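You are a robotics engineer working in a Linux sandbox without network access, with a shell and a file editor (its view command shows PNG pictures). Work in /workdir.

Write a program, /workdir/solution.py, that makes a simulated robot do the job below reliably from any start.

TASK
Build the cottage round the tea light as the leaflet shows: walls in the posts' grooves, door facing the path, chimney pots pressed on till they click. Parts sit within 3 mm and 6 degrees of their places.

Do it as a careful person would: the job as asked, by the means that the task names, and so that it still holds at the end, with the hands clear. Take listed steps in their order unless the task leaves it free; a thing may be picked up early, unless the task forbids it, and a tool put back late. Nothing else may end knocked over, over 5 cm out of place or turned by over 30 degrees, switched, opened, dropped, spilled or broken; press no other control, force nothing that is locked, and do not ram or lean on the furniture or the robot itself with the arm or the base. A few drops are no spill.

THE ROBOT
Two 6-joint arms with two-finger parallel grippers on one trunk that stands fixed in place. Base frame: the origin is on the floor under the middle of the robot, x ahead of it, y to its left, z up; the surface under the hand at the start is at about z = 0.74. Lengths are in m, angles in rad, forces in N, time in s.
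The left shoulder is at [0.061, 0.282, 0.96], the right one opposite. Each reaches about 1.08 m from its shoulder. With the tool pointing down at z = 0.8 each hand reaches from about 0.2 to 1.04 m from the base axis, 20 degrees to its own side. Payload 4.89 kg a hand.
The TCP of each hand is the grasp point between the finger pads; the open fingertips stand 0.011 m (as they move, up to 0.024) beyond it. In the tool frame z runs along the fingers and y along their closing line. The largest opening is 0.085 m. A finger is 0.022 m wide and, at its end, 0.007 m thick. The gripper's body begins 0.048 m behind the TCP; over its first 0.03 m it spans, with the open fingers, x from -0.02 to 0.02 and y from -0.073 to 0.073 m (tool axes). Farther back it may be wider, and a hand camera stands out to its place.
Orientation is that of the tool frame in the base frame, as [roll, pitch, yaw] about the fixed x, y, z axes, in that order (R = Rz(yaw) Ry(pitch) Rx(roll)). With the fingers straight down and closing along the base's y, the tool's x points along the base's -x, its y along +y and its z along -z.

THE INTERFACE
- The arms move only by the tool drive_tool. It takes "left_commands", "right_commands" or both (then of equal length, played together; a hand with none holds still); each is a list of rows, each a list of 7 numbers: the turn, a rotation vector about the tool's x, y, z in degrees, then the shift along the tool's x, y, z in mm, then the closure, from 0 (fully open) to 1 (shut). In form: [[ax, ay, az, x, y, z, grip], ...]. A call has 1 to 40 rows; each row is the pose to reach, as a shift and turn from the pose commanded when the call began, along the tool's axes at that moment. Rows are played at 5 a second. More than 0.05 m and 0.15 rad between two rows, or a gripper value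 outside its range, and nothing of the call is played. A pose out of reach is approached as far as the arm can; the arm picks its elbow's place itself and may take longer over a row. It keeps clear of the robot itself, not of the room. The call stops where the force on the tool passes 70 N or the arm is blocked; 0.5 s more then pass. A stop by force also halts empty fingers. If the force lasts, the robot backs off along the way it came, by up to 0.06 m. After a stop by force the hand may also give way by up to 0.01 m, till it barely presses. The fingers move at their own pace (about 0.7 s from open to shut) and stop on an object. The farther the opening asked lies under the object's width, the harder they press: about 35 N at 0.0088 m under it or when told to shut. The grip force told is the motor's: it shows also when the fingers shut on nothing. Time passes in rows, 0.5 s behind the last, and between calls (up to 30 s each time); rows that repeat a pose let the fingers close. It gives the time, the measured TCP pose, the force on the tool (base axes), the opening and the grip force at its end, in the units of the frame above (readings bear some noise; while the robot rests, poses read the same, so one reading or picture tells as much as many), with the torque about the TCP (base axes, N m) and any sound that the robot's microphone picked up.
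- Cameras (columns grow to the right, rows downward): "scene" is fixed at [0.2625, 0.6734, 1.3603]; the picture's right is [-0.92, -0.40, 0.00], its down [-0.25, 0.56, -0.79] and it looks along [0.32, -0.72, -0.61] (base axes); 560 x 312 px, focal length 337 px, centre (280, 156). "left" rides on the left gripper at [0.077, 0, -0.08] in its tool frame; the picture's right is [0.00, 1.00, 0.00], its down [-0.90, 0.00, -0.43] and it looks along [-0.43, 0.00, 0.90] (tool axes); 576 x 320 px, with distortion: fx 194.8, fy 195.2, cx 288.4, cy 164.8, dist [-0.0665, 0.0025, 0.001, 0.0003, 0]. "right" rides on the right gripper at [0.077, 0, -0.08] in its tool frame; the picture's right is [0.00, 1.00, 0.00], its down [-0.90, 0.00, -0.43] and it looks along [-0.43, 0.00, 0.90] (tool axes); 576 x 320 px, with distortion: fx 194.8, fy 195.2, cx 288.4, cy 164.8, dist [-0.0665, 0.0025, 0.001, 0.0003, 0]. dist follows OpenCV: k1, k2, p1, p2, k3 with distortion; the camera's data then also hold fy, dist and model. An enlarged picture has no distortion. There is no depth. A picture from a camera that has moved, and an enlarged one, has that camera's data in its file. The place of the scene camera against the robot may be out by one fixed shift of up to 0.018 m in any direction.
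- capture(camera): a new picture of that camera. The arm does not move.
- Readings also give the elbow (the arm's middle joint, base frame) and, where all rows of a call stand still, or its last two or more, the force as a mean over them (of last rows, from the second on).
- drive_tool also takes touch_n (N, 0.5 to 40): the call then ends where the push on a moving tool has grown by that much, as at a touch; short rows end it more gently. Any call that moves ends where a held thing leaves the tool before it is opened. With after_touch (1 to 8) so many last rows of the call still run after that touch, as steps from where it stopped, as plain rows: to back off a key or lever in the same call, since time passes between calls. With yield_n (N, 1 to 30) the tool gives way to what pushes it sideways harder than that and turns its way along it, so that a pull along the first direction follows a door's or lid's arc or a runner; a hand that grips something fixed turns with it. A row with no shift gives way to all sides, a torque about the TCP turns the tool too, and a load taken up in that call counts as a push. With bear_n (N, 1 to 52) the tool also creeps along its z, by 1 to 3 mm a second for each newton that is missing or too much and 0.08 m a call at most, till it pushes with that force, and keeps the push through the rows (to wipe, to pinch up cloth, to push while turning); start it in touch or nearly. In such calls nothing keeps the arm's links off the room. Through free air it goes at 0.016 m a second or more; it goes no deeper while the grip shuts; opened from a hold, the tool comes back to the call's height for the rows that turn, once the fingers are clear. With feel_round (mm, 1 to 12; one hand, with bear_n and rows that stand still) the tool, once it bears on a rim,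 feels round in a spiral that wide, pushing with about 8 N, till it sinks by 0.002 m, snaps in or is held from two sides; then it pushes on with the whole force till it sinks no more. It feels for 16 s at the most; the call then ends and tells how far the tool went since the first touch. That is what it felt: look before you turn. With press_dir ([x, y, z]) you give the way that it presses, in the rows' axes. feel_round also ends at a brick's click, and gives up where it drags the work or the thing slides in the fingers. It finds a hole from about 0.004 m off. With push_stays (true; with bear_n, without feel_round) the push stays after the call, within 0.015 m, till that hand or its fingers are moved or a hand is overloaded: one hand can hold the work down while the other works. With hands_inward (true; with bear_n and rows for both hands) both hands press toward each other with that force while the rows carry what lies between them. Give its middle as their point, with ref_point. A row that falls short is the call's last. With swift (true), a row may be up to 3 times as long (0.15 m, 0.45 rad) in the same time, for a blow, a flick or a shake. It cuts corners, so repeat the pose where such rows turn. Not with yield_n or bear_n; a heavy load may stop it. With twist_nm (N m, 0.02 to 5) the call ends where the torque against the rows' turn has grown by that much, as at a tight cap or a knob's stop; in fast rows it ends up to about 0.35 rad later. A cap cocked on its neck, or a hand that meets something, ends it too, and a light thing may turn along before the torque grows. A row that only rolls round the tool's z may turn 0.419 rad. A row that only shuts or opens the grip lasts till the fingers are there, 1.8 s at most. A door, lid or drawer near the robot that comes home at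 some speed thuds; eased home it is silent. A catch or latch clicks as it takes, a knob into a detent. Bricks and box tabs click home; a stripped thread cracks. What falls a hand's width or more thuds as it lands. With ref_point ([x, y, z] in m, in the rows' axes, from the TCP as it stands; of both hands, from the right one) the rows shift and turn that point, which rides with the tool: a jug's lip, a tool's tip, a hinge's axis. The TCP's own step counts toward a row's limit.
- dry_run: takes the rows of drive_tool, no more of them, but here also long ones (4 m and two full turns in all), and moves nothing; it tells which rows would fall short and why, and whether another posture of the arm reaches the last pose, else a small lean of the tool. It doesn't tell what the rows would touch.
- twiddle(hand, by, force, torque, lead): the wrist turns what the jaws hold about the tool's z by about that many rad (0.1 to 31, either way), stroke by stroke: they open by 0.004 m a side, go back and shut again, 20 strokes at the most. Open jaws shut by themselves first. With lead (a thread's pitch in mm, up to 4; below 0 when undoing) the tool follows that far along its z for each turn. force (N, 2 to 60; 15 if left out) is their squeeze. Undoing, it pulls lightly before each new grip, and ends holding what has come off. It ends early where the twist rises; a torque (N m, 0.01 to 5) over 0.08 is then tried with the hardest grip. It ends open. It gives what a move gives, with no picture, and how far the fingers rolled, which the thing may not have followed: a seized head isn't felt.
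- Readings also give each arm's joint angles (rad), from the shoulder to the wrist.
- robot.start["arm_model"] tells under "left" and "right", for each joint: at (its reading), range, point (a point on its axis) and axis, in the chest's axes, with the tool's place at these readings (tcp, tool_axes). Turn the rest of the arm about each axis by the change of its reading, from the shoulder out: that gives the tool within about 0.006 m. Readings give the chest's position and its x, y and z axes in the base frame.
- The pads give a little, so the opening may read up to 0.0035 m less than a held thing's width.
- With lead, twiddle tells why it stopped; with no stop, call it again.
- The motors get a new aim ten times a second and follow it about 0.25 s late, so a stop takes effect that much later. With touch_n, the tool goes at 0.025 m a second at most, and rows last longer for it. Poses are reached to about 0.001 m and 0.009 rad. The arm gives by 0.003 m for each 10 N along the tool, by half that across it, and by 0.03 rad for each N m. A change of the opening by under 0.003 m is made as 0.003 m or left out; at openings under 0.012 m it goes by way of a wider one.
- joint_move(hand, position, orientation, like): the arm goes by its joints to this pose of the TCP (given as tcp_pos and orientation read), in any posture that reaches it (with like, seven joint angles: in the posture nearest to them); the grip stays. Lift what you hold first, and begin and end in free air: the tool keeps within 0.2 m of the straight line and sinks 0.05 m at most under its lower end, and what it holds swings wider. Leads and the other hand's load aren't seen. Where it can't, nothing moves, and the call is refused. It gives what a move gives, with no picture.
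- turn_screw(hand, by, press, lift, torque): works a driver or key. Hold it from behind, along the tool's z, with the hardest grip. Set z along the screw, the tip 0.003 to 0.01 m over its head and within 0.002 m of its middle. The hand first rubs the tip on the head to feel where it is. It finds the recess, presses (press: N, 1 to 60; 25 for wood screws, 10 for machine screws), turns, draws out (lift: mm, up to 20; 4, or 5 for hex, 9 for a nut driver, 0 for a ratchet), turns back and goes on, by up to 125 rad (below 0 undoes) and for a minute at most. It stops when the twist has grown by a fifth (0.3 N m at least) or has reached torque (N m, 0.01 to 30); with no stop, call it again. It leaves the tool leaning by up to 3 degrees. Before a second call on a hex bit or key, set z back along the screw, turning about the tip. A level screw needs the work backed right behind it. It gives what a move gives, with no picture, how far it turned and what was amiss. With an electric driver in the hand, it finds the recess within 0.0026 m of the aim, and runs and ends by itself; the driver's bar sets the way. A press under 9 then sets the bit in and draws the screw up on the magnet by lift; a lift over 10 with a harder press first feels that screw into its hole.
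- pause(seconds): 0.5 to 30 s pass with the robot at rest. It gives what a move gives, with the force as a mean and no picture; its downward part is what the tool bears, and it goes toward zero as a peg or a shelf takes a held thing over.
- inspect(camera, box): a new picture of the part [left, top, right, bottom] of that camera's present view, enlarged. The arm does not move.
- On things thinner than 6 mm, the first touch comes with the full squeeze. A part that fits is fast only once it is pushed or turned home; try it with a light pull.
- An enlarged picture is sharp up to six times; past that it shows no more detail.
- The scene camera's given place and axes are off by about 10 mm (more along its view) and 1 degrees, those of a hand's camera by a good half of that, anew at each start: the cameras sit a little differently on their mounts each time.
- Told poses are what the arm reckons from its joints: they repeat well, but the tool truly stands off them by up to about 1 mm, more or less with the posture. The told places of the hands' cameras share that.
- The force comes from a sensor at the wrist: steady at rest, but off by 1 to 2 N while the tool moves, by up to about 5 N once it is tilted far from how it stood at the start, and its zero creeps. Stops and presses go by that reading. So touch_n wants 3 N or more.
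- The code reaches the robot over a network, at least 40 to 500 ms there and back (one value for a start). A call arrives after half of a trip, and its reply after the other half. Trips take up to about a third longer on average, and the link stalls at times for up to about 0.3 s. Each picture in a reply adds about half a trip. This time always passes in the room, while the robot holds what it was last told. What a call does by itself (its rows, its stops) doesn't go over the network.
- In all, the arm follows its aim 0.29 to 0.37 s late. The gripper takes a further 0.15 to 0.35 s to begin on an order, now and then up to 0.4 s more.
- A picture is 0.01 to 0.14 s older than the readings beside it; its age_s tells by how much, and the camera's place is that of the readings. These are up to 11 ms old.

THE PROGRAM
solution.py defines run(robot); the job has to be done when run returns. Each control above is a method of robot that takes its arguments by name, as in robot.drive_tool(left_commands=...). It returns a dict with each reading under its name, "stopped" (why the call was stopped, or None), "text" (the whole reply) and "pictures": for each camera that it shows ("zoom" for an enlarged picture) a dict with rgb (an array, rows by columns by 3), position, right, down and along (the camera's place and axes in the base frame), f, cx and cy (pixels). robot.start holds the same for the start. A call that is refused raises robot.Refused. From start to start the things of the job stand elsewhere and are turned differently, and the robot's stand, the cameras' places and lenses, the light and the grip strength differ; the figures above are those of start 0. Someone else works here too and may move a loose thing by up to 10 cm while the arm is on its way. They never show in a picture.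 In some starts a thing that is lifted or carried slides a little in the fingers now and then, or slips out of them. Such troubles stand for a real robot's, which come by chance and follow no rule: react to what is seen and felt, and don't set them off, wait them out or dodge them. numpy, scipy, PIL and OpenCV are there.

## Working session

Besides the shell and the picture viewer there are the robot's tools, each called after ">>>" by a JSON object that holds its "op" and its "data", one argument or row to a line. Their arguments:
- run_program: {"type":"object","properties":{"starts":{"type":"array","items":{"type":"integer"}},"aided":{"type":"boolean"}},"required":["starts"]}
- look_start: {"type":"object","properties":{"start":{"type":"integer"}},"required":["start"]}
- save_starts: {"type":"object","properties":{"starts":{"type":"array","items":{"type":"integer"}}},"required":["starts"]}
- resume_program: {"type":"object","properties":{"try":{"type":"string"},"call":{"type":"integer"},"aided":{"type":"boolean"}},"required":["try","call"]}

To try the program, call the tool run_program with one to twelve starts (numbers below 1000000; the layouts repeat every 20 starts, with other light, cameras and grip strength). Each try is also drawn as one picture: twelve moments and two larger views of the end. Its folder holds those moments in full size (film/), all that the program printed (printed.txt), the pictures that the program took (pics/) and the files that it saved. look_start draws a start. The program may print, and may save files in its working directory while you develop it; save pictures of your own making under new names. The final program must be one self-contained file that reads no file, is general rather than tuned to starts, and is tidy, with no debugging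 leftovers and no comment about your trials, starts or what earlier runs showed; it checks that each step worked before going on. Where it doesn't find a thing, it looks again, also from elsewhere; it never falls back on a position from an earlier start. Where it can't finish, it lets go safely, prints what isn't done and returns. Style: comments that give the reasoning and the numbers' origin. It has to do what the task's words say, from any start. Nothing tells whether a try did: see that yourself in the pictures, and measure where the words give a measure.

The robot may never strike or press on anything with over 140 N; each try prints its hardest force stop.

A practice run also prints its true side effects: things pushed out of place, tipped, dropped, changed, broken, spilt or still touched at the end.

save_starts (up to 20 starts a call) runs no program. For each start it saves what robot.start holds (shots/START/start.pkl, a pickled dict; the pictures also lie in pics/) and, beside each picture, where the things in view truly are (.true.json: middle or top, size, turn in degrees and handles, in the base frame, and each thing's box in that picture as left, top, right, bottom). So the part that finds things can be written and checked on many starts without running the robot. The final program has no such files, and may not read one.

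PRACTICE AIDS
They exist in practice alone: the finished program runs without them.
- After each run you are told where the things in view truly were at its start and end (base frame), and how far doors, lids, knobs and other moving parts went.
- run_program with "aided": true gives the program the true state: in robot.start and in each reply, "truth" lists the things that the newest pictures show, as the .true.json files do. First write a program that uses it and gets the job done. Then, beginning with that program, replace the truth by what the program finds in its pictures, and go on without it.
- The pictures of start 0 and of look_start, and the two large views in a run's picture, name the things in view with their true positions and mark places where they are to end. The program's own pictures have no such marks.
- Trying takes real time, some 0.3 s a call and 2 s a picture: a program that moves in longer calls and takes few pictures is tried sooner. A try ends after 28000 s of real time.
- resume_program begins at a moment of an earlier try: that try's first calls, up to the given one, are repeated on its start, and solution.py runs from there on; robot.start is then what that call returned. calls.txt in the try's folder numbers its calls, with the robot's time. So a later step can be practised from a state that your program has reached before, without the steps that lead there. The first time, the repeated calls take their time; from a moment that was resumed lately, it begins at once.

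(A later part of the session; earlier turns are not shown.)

>>> {"op": "run_program", "data": {
  "starts": [517,518,519,520,521,522,523,524,525,526,527,528]
}}

```text
start 517: the program ran to its end; ended at 588 s after 354 calls; force stops 0; side effects: none; picture: runs/027_start517/film.png
truly, at the start (base frame, m): battery tea light middle [0.606, -0.333, 0.765], turned -121.0 degrees; grooved corner post middle [0.53, -0.08, 0.796], turned -90.0 degrees; grooved corner post middle [0.588, -0.08, 0.796], turned 0.0 degrees; grooved corner post middle [0.646, -0.08, 0.796], turned -180.0 degrees; grooved corner post middle [0.704, -0.08, 0.796], turned -90.0 degrees; plain wall middle [0.665, 0.218, 0.788], turned -90.0 degrees; window wall middle [0.51, 0.218, 0.788], turned -90.0 degrees; window wall middle [0.73, 0.218, 0.788], turned -90.0 degrees; door wall middle [0.585, 0.218, 0.788], turned -90.0 degrees; cottage roof middle [0.505, 0.361, 0.787], turned -29.0 degrees; fir tree middle [0.48, -0.386, 0.751], turned -8.0 degrees; chimney pot middle [0.608, -0.198, 0.762], turned -43.0 degrees; chimney pot middle [0.557, -0.34, 0.751], turned -120.0 degrees; cottage base middle [0.62, 0.06, 0.761], turned -90.0 degrees; cottage project board middle [0.62, 0.06, 0.751], turned -90.0 degrees; blue plug middle [0.556, -0.479, 0.747], turned -1.0 degrees
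truly, at the end (base frame, m): battery tea light middle [0.647, 0.061, 0.784], turned -132.0 degrees; grooved corner post middle [0.609, 0.014, 0.799], turned 0.0 degrees; grooved corner post middle [0.608, 0.106, 0.799], turned -90.0 degrees; grooved corner post middle [0.685, 0.014, 0.799], turned 90.0 degrees; grooved corner post middle [0.684, 0.106, 0.799], turned -180.0 degrees; plain wall middle [0.684, 0.06, 0.803], turned -90.0 degrees; window wall middle [0.647, 0.014, 0.803], turned 1.0 degrees; window wall middle [0.647, 0.105, 0.803], turned 0.0 degrees; door wall middle [0.609, 0.059, 0.803], turned -90.0 degrees; cottage roof middle [0.647, 0.06, 0.871], turned -90.0 degrees; fir tree middle [0.553, 0.013, 0.791], turned 106.0 degrees; chimney pot middle [0.603, 0.06, 0.909], turned -42.0 degrees; chimney pot middle [0.691, 0.06, 0.909], turned -136.0 degrees; cottage base middle [0.62, 0.06, 0.761], turned -90.0 degrees; cottage project board middle [0.62, 0.06, 0.751], turned -90.0 degrees; folded blue t-shirt middle [0.58, 0.6, 0.771], turned -89.0 degrees
The cottage is built.

start 518: the program ran to its end; ended at 673 s after 377 calls; force stops 0; side effects: none; picture: runs/027_start518/film.png
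truly, at the start (base frame, m): battery tea light middle [0.639, -0.293, 0.769], turned -156.0 degrees; grooved corner post middle [0.58, -0.08, 0.796], turned -90.0 degrees; grooved corner post middle [0.638, -0.08, 0.796], turned 0.0 degrees; grooved corner post middle [0.696, -0.08, 0.796], turned -180.0 degrees; grooved corner post middle [0.754, -0.08, 0.796], turned -90.0 degrees; plain wall middle [0.715, 0.218, 0.788], turned -90.0 degrees; window wall middle [0.56, 0.218, 0.788], turned -90.0 degrees; window wall middle [0.78, 0.218, 0.788], turned -90.0 degrees; door wall middle [0.635, 0.218, 0.788], turned -90.0 degrees; cottage roof middle [0.72, 0.389, 0.787], turned -45.0 degrees; fir tree middle [0.641, -0.19, 0.786], turned -90.0 degrees; chimney pot middle [0.789, 0.075, 0.762], turned -21.0 degrees; chimney pot middle [0.47, -0.048, 0.751], turned -9.0 degrees; blue plug middle [0.606, -0.479, 0.747], turned -1.0 degrees; red plug middle [0.546, -0.469, 0.747], turned -1.0 degrees; cottage base middle [0.67, 0.06, 0.761], turned -90.0 degrees
truly, at the end (base frame, m): battery tea light middle [0.696, 0.06, 0.784], turned -155.0 degrees; grooved corner post middle [0.658, 0.014, 0.799], turned 0.0 degrees; grooved corner post middle [0.658, 0.106, 0.799], turned -90.0 degrees; grooved corner post middle [0.734, 0.014, 0.799], turned 90.0 degrees; grooved corner post middle [0.734, 0.106, 0.799], turned -179.0 degrees; plain wall middle [0.734, 0.061, 0.803], turned -90.0 degrees; window wall middle [0.696, 0.015, 0.803], turned 0.0 degrees; window wall middle [0.696, 0.106, 0.803], turned 0.0 degrees; door wall middle [0.658, 0.061, 0.803], turned -90.0 degrees; cottage roof middle [0.696, 0.06, 0.871], turned -90.0 degrees; fir tree middle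 [0.602, 0.015, 0.791], turned -90.0 degrees; chimney pot middle [0.652, 0.06, 0.909], turned -18.0 degrees; chimney pot middle [0.74, 0.06, 0.909], turned 4.0 degrees; cottage base middle [0.67, 0.06, 0.761], turned -90.0 degrees; cottage project board middle [0.67, 0.06, 0.751], turned -90.0 degrees; folded blue t-shirt middle [0.63, 0.601, 0.771], turned -89.0 degrees
The cottage is built.

start 519: the program ran to its end; ended at 579 s after 364 calls; force stops 0; side effects: none; picture: runs/027_start519/film.png
truly, at the start (base frame, m): battery tea light middle [0.676, -0.279, 0.769], turned 64.0 degrees; grooved corner post middle [0.53, -0.23, 0.796], turned -90.0 degrees; grooved corner post middle [0.588, -0.23, 0.796], turned 0.0 degrees; grooved corner post middle [0.646, -0.23, 0.796], turned -180.0 degrees; grooved corner post middle [0.704, -0.23, 0.796], turned -90.0 degrees; plain wall middle [0.665, 0.068, 0.788], turned -90.0 degrees; window wall middle [0.51, 0.068, 0.788], turned -90.0 degrees; window wall middle [0.73, 0.068, 0.788], turned -90.0 degrees; door wall middle [0.585, 0.068, 0.788], turned -90.0 degrees; cottage roof middle [0.535, 0.224, 0.787], turned 160.0 degrees; fir tree middle [0.496, -0.311, 0.786], turned -77.0 degrees; chimney pot middle [0.772, -0.372, 0.762], turned -19.0 degrees; chimney pot middle [0.494, -0.442, 0.762], turned -71.0 degrees; cottage base middle [0.62, -0.09, 0.761], turned -90.0 degrees; cottage project board middle [0.62, -0.09, 0.751], turned -90.0 degrees; red plug middle [0.496, -0.619, 0.747], turned -1.0 degrees
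truly, at the end (base frame, m): battery tea light middle [0.645, -0.089, 0.784], turned 34.0 degrees; grooved corner post middle [0.607, -0.136, 0.799], turned -1.0 degrees; grooved corner post middle [0.607, -0.044, 0.799], turned -90.0 degrees; grooved corner post middle [0.683, -0.136, 0.799], turned 90.0 degrees; grooved corner post middle [0.684, -0.044, 0.799], turned -180.0 degrees; plain wall middle [0.684, -0.091, 0.803], turned -90.0 degrees; window wall middle [0.645, -0.136, 0.803], turned 0.0 degrees; window wall middle [0.645, -0.044, 0.803], turned 0.0 degrees; door wall middle [0.607, -0.091, 0.803], turned -90.0 degrees; cottage roof middle [0.645, -0.09, 0.871], turned 90.0 degrees; fir tree middle [0.551, -0.136, 0.791], turned -62.0 degrees; chimney pot middle [0.601, -0.09, 0.909], turned -3.0 degrees; chimney pot middle [0.689, -0.09, 0.909], turned -67.0 degrees; cottage base middle [0.619, -0.09, 0.761], turned -90.0 degrees; cottage project board middle [0.62, -0.09, 0.751], turned -90.0 degrees; red plug middle [0.496, -0.619, 0.747], turned -1.0 degrees
The cottage is built.

start 520: the program ran to its end; ended at 612 s after 366 calls; force stops 0; side effects: none; picture: runs/027_start520/film.png
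truly, at the start (base frame, m): battery tea light middle [0.729, -0.184, 0.769], turned -36.0 degrees; grooved corner post middle [0.53, -0.13, 0.796], turned -90.0 degrees; grooved corner post middle [0.588, -0.13, 0.796], turned 0.0 degrees; grooved corner post middle [0.646, -0.13, 0.796], turned -180.0 degrees; grooved corner post middle [0.704, -0.13, 0.796], turned -90.0 degrees; plain wall middle [0.665, 0.168, 0.788], turned -90.0 degrees; window wall middle [0.51, 0.168, 0.788], turned -90.0 degrees; window wall middle [0.73, 0.168, 0.788], turned -90.0 degrees; door wall middle [0.585, 0.168, 0.788], turned -90.0 degrees; cottage roof middle [0.511, 0.309, 0.787], turned 50.0 degrees; fir tree middle [0.466, -0.346, 0.786], turned 101.0 degrees; chimney pot middle [0.531, -0.209, 0.762], turned 57.0 degrees; chimney pot middle [0.658, -0.096, 0.762], turned 163.0 degrees; cottage base middle [0.62, 0.01, 0.761], turned -90.0 degrees; cottage project board middle [0.62, 0.01, 0.751], turned -90.0 degrees; cottage leaflet middle [0.871, 0.01, 0.873], turned -90.0 degrees
truly, at the end (base frame, m): battery tea light middle [0.645, 0.009, 0.784], turned -8.0 degrees; grooved corner post middle [0.608, -0.037, 0.799], turned 0.0 degrees; grooved corner post middle [0.607, 0.055, 0.799], turned -90.0 degrees; grooved corner post middle [0.684, -0.036, 0.799], turned 90.0 degrees; grooved corner post middle [0.683, 0.056, 0.799], turned -180.0 degrees; plain wall middle [0.684, 0.01, 0.803], turned -89.0 degrees; window wall middle [0.646, -0.036, 0.803], turned 0.0 degrees; window wall middle [0.646, 0.055, 0.803], turned 1.0 degrees; door wall middle [0.607, 0.009, 0.803], turned -90.0 degrees; cottage roof middle [0.645, 0.01, 0.871], turned 90.0 degrees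; fir tree middle [0.551, -0.037, 0.791], turned 116.0 degrees; chimney pot middle [0.689, 0.01, 0.909], turned 57.0 degrees; chimney pot middle [0.601, 0.01, 0.909], turned 133.0 degrees; cottage base middle [0.619, 0.009, 0.761], turned -90.0 degrees; cottage project board middle [0.62, 0.01, 0.751], turned -90.0 degrees; red plug middle [0.496, -0.519, 0.747], turned -1.0 degrees
The cottage is built.

start 521: the program ran to its end; ended at 616 s after 382 calls; force stops 0; side effects: none; picture: runs/027_start521/film.png
truly, at the start (base frame, m): battery tea light middle [0.681, -0.325, 0.769], turned -40.0 degrees; grooved corner post middle [0.53, -0.23, 0.796], turned -90.0 degrees; grooved corner post middle [0.588, -0.23, 0.796], turned 0.0 degrees; grooved corner post middle [0.646, -0.23, 0.796], turned -180.0 degrees; grooved corner post middle [0.704, -0.23, 0.796], turned -90.0 degrees; plain wall middle [0.665, 0.068, 0.788], turned -90.0 degrees; window wall middle [0.51, 0.068, 0.788], turned -90.0 degrees; window wall middle [0.73, 0.068, 0.788], turned -90.0 degrees; door wall middle [0.585, 0.068, 0.788], turned -90.0 degrees; cottage roof middle [0.511, 0.216, 0.787], turned -41.0 degrees; fir tree middle [0.485, -0.362, 0.786], turned 168.0 degrees; chimney pot middle [0.418, -0.227, 0.751], turned 42.0 degrees; chimney pot middle [0.513, -0.303, 0.762], turned -157.0 degrees; cottage base middle [0.62, -0.09, 0.761], turned -90.0 degrees; cottage project board middle [0.62, -0.09, 0.751], turned -90.0 degrees; red plug middle [0.496, -0.619, 0.747], turned -1.0 degrees
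truly, at the end (base frame, m): battery tea light middle [0.646, -0.089, 0.784], turned -32.0 degrees; grooved corner post middle [0.608, -0.136, 0.799], turned 0.0 degrees; grooved corner post middle [0.608, -0.044, 0.799], turned -90.0 degrees; grooved corner post middle [0.683, -0.136, 0.799], turned 90.0 degrees; grooved corner post middle [0.684, -0.044, 0.799], turned 180.0 degrees; plain wall middle [0.683, -0.09, 0.803], turned -90.0 degrees; window wall middle [0.646, -0.136, 0.803], turned 0.0 degrees; window wall middle [0.646, -0.044, 0.803], turned 0.0 degrees; door wall middle [0.607, -0.091, 0.803], turned -90.0 degrees; cottage roof middle [0.646, -0.09, 0.871], turned -90.0 degrees; fir tree middle [0.551, -0.135, 0.791], turned 173.0 degrees; chimney pot middle [0.69, -0.09, 0.909], turned 118.0 degrees; chimney pot middle [0.602, -0.09, 0.909], turned -145.0 degrees; cottage base middle [0.62, -0.09, 0.761], turned -90.0 degrees; cottage project board middle [0.62, -0.09, 0.751], turned -90.0 degrees; folded blue t-shirt middle [0.58, 0.451, 0.771], turned -89.0 degrees
the chimney pot slipped out of the fingers; trying again
The cottage is built.

start 522: the program ran to its end; ended at 785 s after 437 calls; force stops 0; side effects: none; picture: runs/027_start522/film.png
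truly, at the start (base frame, m): battery tea light middle [0.485, -0.434, 0.764], turned 20.0 degrees; grooved corner post middle [0.53, -0.18, 0.796], turned -90.0 degrees; grooved corner post middle [0.588, -0.18, 0.796], turned 0.0 degrees; grooved corner post middle [0.646, -0.18, 0.796], turned -180.0 degrees; grooved corner post middle [0.704, -0.18, 0.796], turned -90.0 degrees; plain wall middle [0.665, 0.118, 0.788], turned -90.0 degrees; window wall middle [0.51, 0.118, 0.788], turned -90.0 degrees; window wall middle [0.73, 0.118, 0.788], turned -90.0 degrees; door wall middle [0.585, 0.118, 0.788], turned -90.0 degrees; cottage roof middle [0.579, 0.27, 0.787], turned -81.0 degrees; fir tree middle [0.624, -0.402, 0.786], turned 89.0 degrees; chimney pot middle [0.693, -0.233, 0.762], turned -152.0 degrees; chimney pot middle [0.597, -0.228, 0.762], turned 81.0 degrees; cottage base middle [0.62, -0.04, 0.761], turned -90.0 degrees; cottage project board middle [0.62, -0.04, 0.751], turned -90.0 degrees; cottage leaflet middle [0.871, -0.04, 0.873], turned -90.0 degrees
truly, at the end (base frame, m): battery tea light middle [0.646, -0.039, 0.784], turned 81.0 degrees; grooved corner post middle [0.609, -0.085, 0.799], turned -1.0 degrees; grooved corner post middle [0.609, 0.007, 0.799], turned -90.0 degrees; grooved corner post middle [0.685, -0.085, 0.799], turned 90.0 degrees; grooved corner post middle [0.685, 0.007, 0.799], turned 179.0 degrees; plain wall middle [0.684, -0.04, 0.803], turned -90.0 degrees; window wall middle [0.647, -0.085, 0.803], turned 1.0 degrees; window wall middle [0.647, 0.006, 0.803], turned 0.0 degrees; door wall middle [0.609, -0.04, 0.803], turned -90.0 degrees; cottage roof middle [0.647, -0.039, 0.871], turned -90.0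 degrees; fir tree middle [0.552, -0.085, 0.791], turned 103.0 degrees; chimney pot middle [0.603, -0.039, 0.909], turned -146.0 degrees; chimney pot middle [0.691, -0.039, 0.909], turned 88.0 degrees; cottage base middle [0.62, -0.039, 0.761], turned -90.0 degrees; cottage project board middle [0.62, -0.04, 0.751], turned -90.0 degrees; folded blue t-shirt middle [0.58, 0.5, 0.771], turned -89.0 degrees
the post slipped out of the fingers; trying again
the post slipped out of the fingers; trying again
The cottage is built.

start 523: the program ran to its end; ended at 628 s after 350 calls; force stops 0; side effects: none; picture: runs/027_start523/film.png
truly, at the start (base frame, m): battery tea light middle [0.521, -0.199, 0.769], turned 17.0 degrees; grooved corner post middle [0.53, -0.13, 0.796], turned -90.0 degrees; grooved corner post middle [0.588, -0.13, 0.796], turned 0.0 degrees; grooved corner post middle [0.646, -0.13, 0.796], turned -180.0 degrees; grooved corner post middle [0.704, -0.13, 0.796], turned -90.0 degrees; plain wall middle [0.665, 0.168, 0.788], turned -90.0 degrees; window wall middle [0.51, 0.168, 0.788], turned -90.0 degrees; window wall middle [0.73, 0.168, 0.788], turned -90.0 degrees; door wall middle [0.585, 0.168, 0.788], turned -90.0 degrees; cottage roof middle [0.484, 0.302, 0.787], turned 21.0 degrees; fir tree middle [0.496, -0.358, 0.786], turned -60.0 degrees; chimney pot middle [0.663, -0.232, 0.762], turned -171.0 degrees; chimney pot middle [0.437, -0.253, 0.751], turned -174.0 degrees; blue plug middle [0.556, -0.529, 0.747], turned -1.0 degrees; red plug middle [0.496, -0.519, 0.747], turned -1.0 degrees; cottage base middle [0.62, 0.01, 0.761], turned -90.0 degrees
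truly, at the end (base frame, m): battery tea light middle [0.647, 0.01, 0.784], turned 17.0 degrees; grooved corner post middle [0.608, -0.036, 0.799], turned 0.0 degrees; grooved corner post middle [0.608, 0.056, 0.799], turned -91.0 degrees; grooved corner post middle [0.684, -0.036, 0.799], turned 90.0 degrees; grooved corner post middle [0.684, 0.056, 0.799], turned -180.0 degrees; plain wall middle [0.684, 0.011, 0.803], turned -90.0 degrees; window wall middle [0.646, -0.036, 0.803], turned 0.0 degrees; window wall middle [0.646, 0.056, 0.803], turned 0.0 degrees; door wall middle [0.607, 0.01, 0.803], turned -90.0 degrees; cottage roof middle [0.646, 0.011, 0.871], turned 90.0 degrees; fir tree middle [0.552, -0.036, 0.791], turned -54.0 degrees; chimney pot middle [0.602, 0.011, 0.909], turned -172.0 degrees; chimney pot middle [0.69, 0.01, 0.909], turned -177.0 degrees; cottage base middle [0.62, 0.01, 0.761], turned -90.0 degrees; cottage project board middle [0.62, 0.01, 0.751], turned -90.0 degrees; red plug middle [0.496, -0.519, 0.747], turned -1.0 degrees
The cottage is built.

start 524: the program ran to its end; ended at 551 s after 351 calls; force stops 0; side effects: none; picture: runs/027_start524/film.png
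truly, at the start (base frame, m): battery tea light middle [0.769, -0.316, 0.769], turned 109.0 degrees; grooved corner post middle [0.53, -0.18, 0.796], turned -90.0 degrees; grooved corner post middle [0.588, -0.18, 0.796], turned 0.0 degrees; grooved corner post middle [0.646, -0.18, 0.796], turned -180.0 degrees; grooved corner post middle [0.704, -0.18, 0.796], turned -90.0 degrees; plain wall middle [0.665, 0.118, 0.788], turned -90.0 degrees; window wall middle [0.51, 0.118, 0.788], turned -90.0 degrees; window wall middle [0.73, 0.118, 0.788], turned -90.0 degrees; door wall middle [0.585, 0.118, 0.788], turned -90.0 degrees; cottage roof middle [0.694, 0.296, 0.787], turned 78.0 degrees; fir tree middle [0.69, -0.362, 0.786], turned 30.0 degrees; chimney pot middle [0.676, -0.223, 0.762], turned 65.0 degrees; chimney pot middle [0.487, -0.266, 0.762], turned 11.0 degrees; cottage base middle [0.62, -0.04, 0.761], turned -90.0 degrees; cottage project board middle [0.62, -0.04, 0.751], turned -90.0 degrees; folded blue t-shirt middle [0.58, 0.501, 0.771], turned -89.0 degrees
truly, at the end (base frame, m): battery tea light middle [0.646, -0.04, 0.784], turned 109.0 degrees; grooved corner post middle [0.607, -0.087, 0.799], turned 0.0 degrees; grooved corner post middle [0.607, 0.006, 0.799], turned -90.0 degrees; grooved corner post middle [0.683, -0.087, 0.799], turned 90.0 degrees; grooved corner post middle [0.683, 0.006, 0.799], turned 180.0 degrees; plain wall middle [0.684, -0.041, 0.803], turned -90.0 degrees; window wall middle [0.645, -0.087, 0.803], turned 0.0 degrees; window wall middle [0.645, 0.006, 0.803], turned 0.0 degrees; door wall middle [0.607, -0.04, 0.803], turned -90.0 degrees; cottage roof middle [0.645, -0.041, 0.871], turned 90.0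 degrees; fir tree middle [0.552, -0.087, 0.791], turned 45.0 degrees; chimney pot middle [0.601, -0.04, 0.909], turned 83.0 degrees; chimney pot middle [0.689, -0.041, 0.909], turned -2.0 degrees; cottage base middle [0.619, -0.04, 0.761], turned -90.0 degrees; cottage project board middle [0.62, -0.04, 0.751], turned -90.0 degrees; red plug middle [0.496, -0.569, 0.747], turned -1.0 degrees
The cottage is built.

start 525: the program ran to its end; ended at 701 s after 418 calls; force stops 0; side effects: none; picture: runs/027_start525/film.png
truly, at the start (base frame, m): battery tea light middle [0.552, -0.152, 0.765], turned -3.0 degrees; grooved corner post middle [0.63, -0.13, 0.796], turned -90.0 degrees; grooved corner post middle [0.688, -0.13, 0.796], turned 0.0 degrees; grooved corner post middle [0.746, -0.13, 0.796], turned -180.0 degrees; grooved corner post middle [0.804, -0.13, 0.796], turned -90.0 degrees; plain wall middle [0.765, 0.168, 0.788], turned -90.0 degrees; window wall middle [0.61, 0.168, 0.788], turned -90.0 degrees; window wall middle [0.83, 0.168, 0.788], turned -90.0 degrees; door wall middle [0.685, 0.168, 0.788], turned -90.0 degrees; cottage roof middle [0.679, 0.314, 0.787], turned -107.0 degrees; fir tree middle [0.788, -0.179, 0.786], turned -82.0 degrees; chimney pot middle [0.733, -0.363, 0.762], turned -163.0 degrees; chimney pot middle [0.648, -0.252, 0.762], turned 33.0 degrees; cottage base middle [0.72, 0.01, 0.761], turned -90.0 degrees; cottage project board middle [0.72, 0.01, 0.751], turned -90.0 degrees; red plug middle [0.596, -0.519, 0.747], turned -1.0 degrees
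truly, at the end (base frame, m): battery tea light middle [0.747, 0.01, 0.784], turned 8.0 degrees; grooved corner post middle [0.708, -0.036, 0.799], turned 0.0 degrees; grooved corner post middle [0.707, 0.056, 0.799], turned -90.0 degrees; grooved corner post middle [0.784, -0.036, 0.799], turned 90.0 degrees; grooved corner post middle [0.784, 0.056, 0.799], turned 179.0 degrees; plain wall middle [0.783, 0.01, 0.803], turned -90.0 degrees; window wall middle [0.746, -0.036, 0.803], turned 0.0 degrees; window wall middle [0.745, 0.057, 0.803], turned 0.0 degrees; door wall middle [0.708, 0.01, 0.803], turned -90.0 degrees; cottage roof middle [0.746, 0.01, 0.871], turned -90.0 degrees; fir tree middle [0.651, -0.036, 0.791], turned -84.0 degrees; chimney pot middle [0.702, 0.01, 0.909], turned -144.0 degrees; chimney pot middle [0.79, 0.01, 0.909], turned 35.0 degrees; cottage base middle [0.72, 0.01, 0.761], turned -90.0 degrees; cottage project board middle [0.72, 0.01, 0.751], turned -90.0 degrees; red plug middle [0.596, -0.519, 0.747], turned -1.0 degrees
the window wall slipped out of the fingers; trying again
the window wall slipped out of the fingers; trying again
The cottage is built.

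start 526: the program ran to its end; ended at 849 s after 447 calls; force stops 0; side effects: none; picture: runs/027_start526/film.png
truly, at the start (base frame, m): battery tea light middle [0.721, -0.333, 0.765], turned -40.0 degrees; grooved corner post middle [0.68, -0.08, 0.796], turned -90.0 degrees; grooved corner post middle [0.738, -0.08, 0.796], turned 0.0 degrees; grooved corner post middle [0.796, -0.08, 0.796], turned -180.0 degrees; grooved corner post middle [0.854, -0.08, 0.796], turned -90.0 degrees; plain wall middle [0.815, 0.218, 0.788], turned -90.0 degrees; window wall middle [0.66, 0.218, 0.788], turned -90.0 degrees; window wall middle [0.88, 0.218, 0.788], turned -90.0 degrees; door wall middle [0.735, 0.218, 0.788], turned -90.0 degrees; cottage roof middle [0.687, 0.404, 0.787], turned -169.0 degrees; fir tree middle [0.805, -0.343, 0.775], turned -146.0 degrees; chimney pot middle [0.853, -0.165, 0.762], turned 59.0 degrees; chimney pot middle [0.582, -0.158, 0.749], turned 95.0 degrees; cottage base middle [0.77, 0.06, 0.761], turned -90.0 degrees; cottage project board middle [0.77, 0.06, 0.751], turned -90.0 degrees; red plug middle [0.646, -0.469, 0.747], turned -1.0 degrees
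truly, at the end (base frame, m): battery tea light middle [0.795, 0.06, 0.784], turned 16.0 degrees; grooved corner post middle [0.757, 0.013, 0.799], turned 0.0 degrees; grooved corner post middle [0.757, 0.105, 0.799], turned -90.0 degrees; grooved corner post middle [0.833, 0.014, 0.799], turned 90.0 degrees; grooved corner post middle [0.833, 0.105, 0.799], turned -180.0 degrees; plain wall middle [0.833, 0.06, 0.803], turned -89.0 degrees; window wall middle [0.795, 0.013, 0.803], turned 0.0 degrees; window wall middle [0.794, 0.106, 0.803], turned 0.0 degrees; door wall middle [0.756, 0.059, 0.803], turned -90.0 degrees; cottage roof middle [0.795, 0.06, 0.871], turned -90.0 degrees; fir tree middle [0.701, 0.013, 0.791], turned -114.0 degrees; chimney pot middle [0.751, 0.06, 0.909], turned 60.0 degrees; chimney pot middle [0.839, 0.06, 0.909], turned -77.0 degrees; cottage base middle [0.769, 0.059, 0.761], turned -90.0 degrees; cottage project board middle [0.77, 0.06, 0.751], turned -90.0 degrees; red plug middle [0.646, -0.469, 0.747], turned -1.0 degrees
the tea light does not go into its place; trying again
The cottage is built.

start 527: the program ran to its end; ended at 696 s after 364 calls; force stops 0; side effects: none; picture: runs/027_start527/film.png
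truly, at the start (base frame, m): battery tea light middle [0.739, -0.236, 0.769], turned -76.0 degrees; grooved corner post middle [0.73, -0.18, 0.796], turned -90.0 degrees; grooved corner post middle [0.788, -0.18, 0.796], turned 0.0 degrees; grooved corner post middle [0.846, -0.18, 0.796], turned -180.0 degrees; grooved corner post middle [0.904, -0.18, 0.796], turned -90.0 degrees; plain wall middle [0.865, 0.118, 0.788], turned -90.0 degrees; window wall middle [0.71, 0.118, 0.788], turned -90.0 degrees; window wall middle [0.93, 0.118, 0.788], turned -90.0 degrees; door wall middle [0.785, 0.118, 0.788], turned -90.0 degrees; cottage roof middle [0.778, 0.289, 0.787], turned 140.0 degrees; fir tree middle [0.742, -0.31, 0.786], turned -50.0 degrees; chimney pot middle [0.65, -0.275, 0.751], turned -8.0 degrees; chimney pot middle [0.67, -0.314, 0.762], turned 140.0 degrees; red plug middle [0.696, -0.568, 0.747], turned -1.0 degrees; cottage base middle [0.82, -0.04, 0.761], turned -90.0 degrees; cottage project board middle [0.82, -0.04, 0.751], turned -90.0 degrees
truly, at the end (base frame, m): battery tea light middle [0.845, -0.041, 0.784], turned -90.0 degrees; grooved corner post middle [0.807, -0.087, 0.799], turned 0.0 degrees; grooved corner post middle [0.807, 0.005, 0.799], turned -90.0 degrees; grooved corner post middle [0.883, -0.087, 0.799], turned 90.0 degrees; grooved corner post middle [0.883, 0.005, 0.799], turned -180.0 degrees; plain wall middle [0.883, -0.041, 0.803], turned -89.0 degrees; window wall middle [0.845, -0.087, 0.803], turned 0.0 degrees; window wall middle [0.844, 0.005, 0.803], turned 0.0 degrees; door wall middle [0.806, -0.04, 0.803], turned -90.0 degrees; cottage roof middle [0.844, -0.041, 0.871], turned 90.0 degrees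; fir tree middle [0.751, -0.087, 0.791], turned -40.0 degrees; chimney pot middle [0.888, -0.041, 0.909], turned 11.0 degrees; chimney pot middle [0.8, -0.041, 0.909], turned 129.0 degrees; cottage base middle [0.819, -0.041, 0.761], turned -90.0 degrees; cottage project board middle [0.82, -0.04, 0.751], turned -90.0 degrees; red plug middle [0.696, -0.568, 0.747], turned -1.0 degrees
The cottage is built.

start 528: the program ran to its end; ended at 597 s after 376 calls; force stops 0; side effects: none; picture: runs/027_start528/film.png
truly, at the start (base frame, m): battery tea light middle [0.616, -0.162, 0.769], turned 135.0 degrees; grooved corner post middle [0.63, -0.08, 0.796], turned -90.0 degrees; grooved corner post middle [0.688, -0.08, 0.796], turned 0.0 degrees; grooved corner post middle [0.746, -0.08, 0.796], turned -180.0 degrees; grooved corner post middle [0.804, -0.08, 0.796], turned -90.0 degrees; plain wall middle [0.765, 0.218, 0.788], turned -90.0 degrees; window wall middle [0.61, 0.218, 0.788], turned -90.0 degrees; window wall middle [0.83, 0.218, 0.788], turned -90.0 degrees; door wall middle [0.685, 0.218, 0.788], turned -90.0 degrees; cottage roof middle [0.762, 0.367, 0.787], turned 28.0 degrees; fir tree middle [0.828, -0.148, 0.786], turned 40.0 degrees; chimney pot middle [0.519, -0.14, 0.751], turned -99.0 degrees; chimney pot middle [0.638, -0.335, 0.751], turned -97.0 degrees; red plug middle [0.596, -0.469, 0.747], turned -1.0 degrees; folded blue t-shirt middle [0.68, 0.6, 0.771], turned -89.0 degrees; blue plug middle [0.656, -0.479, 0.747], turned -1.0 degrees
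truly, at the end (base frame, m): battery tea light middle [0.745, 0.059, 0.784], turned 135.0 degrees; grooved corner post middle [0.707, 0.013, 0.799], turned 0.0 degrees; grooved corner post middle [0.707, 0.106, 0.799], turned -90.0 degrees; grooved corner post middle [0.783, 0.013, 0.799], turned 90.0 degrees; grooved corner post middle [0.783, 0.105, 0.799], turned 180.0 degrees; plain wall middle [0.783, 0.059, 0.803], turned -90.0 degrees; window wall middle [0.745, 0.013, 0.803], turned 0.0 degrees; window wall middle [0.746, 0.105, 0.803], turned 0.0 degrees; door wall middle [0.707, 0.06, 0.803], turned -90.0 degrees; cottage roof middle [0.746, 0.06, 0.871], turned 90.0 degrees; fir tree middle [0.65, 0.013, 0.791], turned 39.0 degrees; chimney pot middle [0.79, 0.06, 0.909], turned -103.0 degrees; chimney pot middle [0.702, 0.06, 0.909], turned -134.0 degrees; cottage base middle [0.719, 0.059, 0.761], turned -90.0 degrees; cottage project board middle [0.72, 0.06, 0.751], turned -90.0 degrees; red plug middle [0.596, -0.469, 0.747], turned -1.0 degrees
the chimney pot has moved; trying again
The cottage is built.
```

```bash
cd /workdir && cmp solution.py solution_final_b.py && echo "same as validated build" && python3 -m py_compile solution.py && echo compiles && python3 lint.py; wc -l solution.py; grep -nE "open\(|pickle|truth|imwrite|\.save\(|np\.load|note\(" solution.py | head
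```

```text
same as validated build
compiles
unused global _
undefined set()
lengths Counter({105: 35, 110: 4})
triple blank 0
2435 solution.py
1339:    def in_open(self, arm, t, margin, things, rival=None):
1370:                    if rung is not None and self.in_open(arm, rung, margin, things):
1374:        opens = [i for i, t in enumerate(stops) if self.in_open(arm, t, margin, things)]
1448:            if self.in_open(arm, t, 3 * MARGIN, self.things(), vantage(arm.twin)):
1630:        if t is None or not room.in_open(arm, t, 3 * MARGIN, room.things(), vantage(arm.twin)):
```

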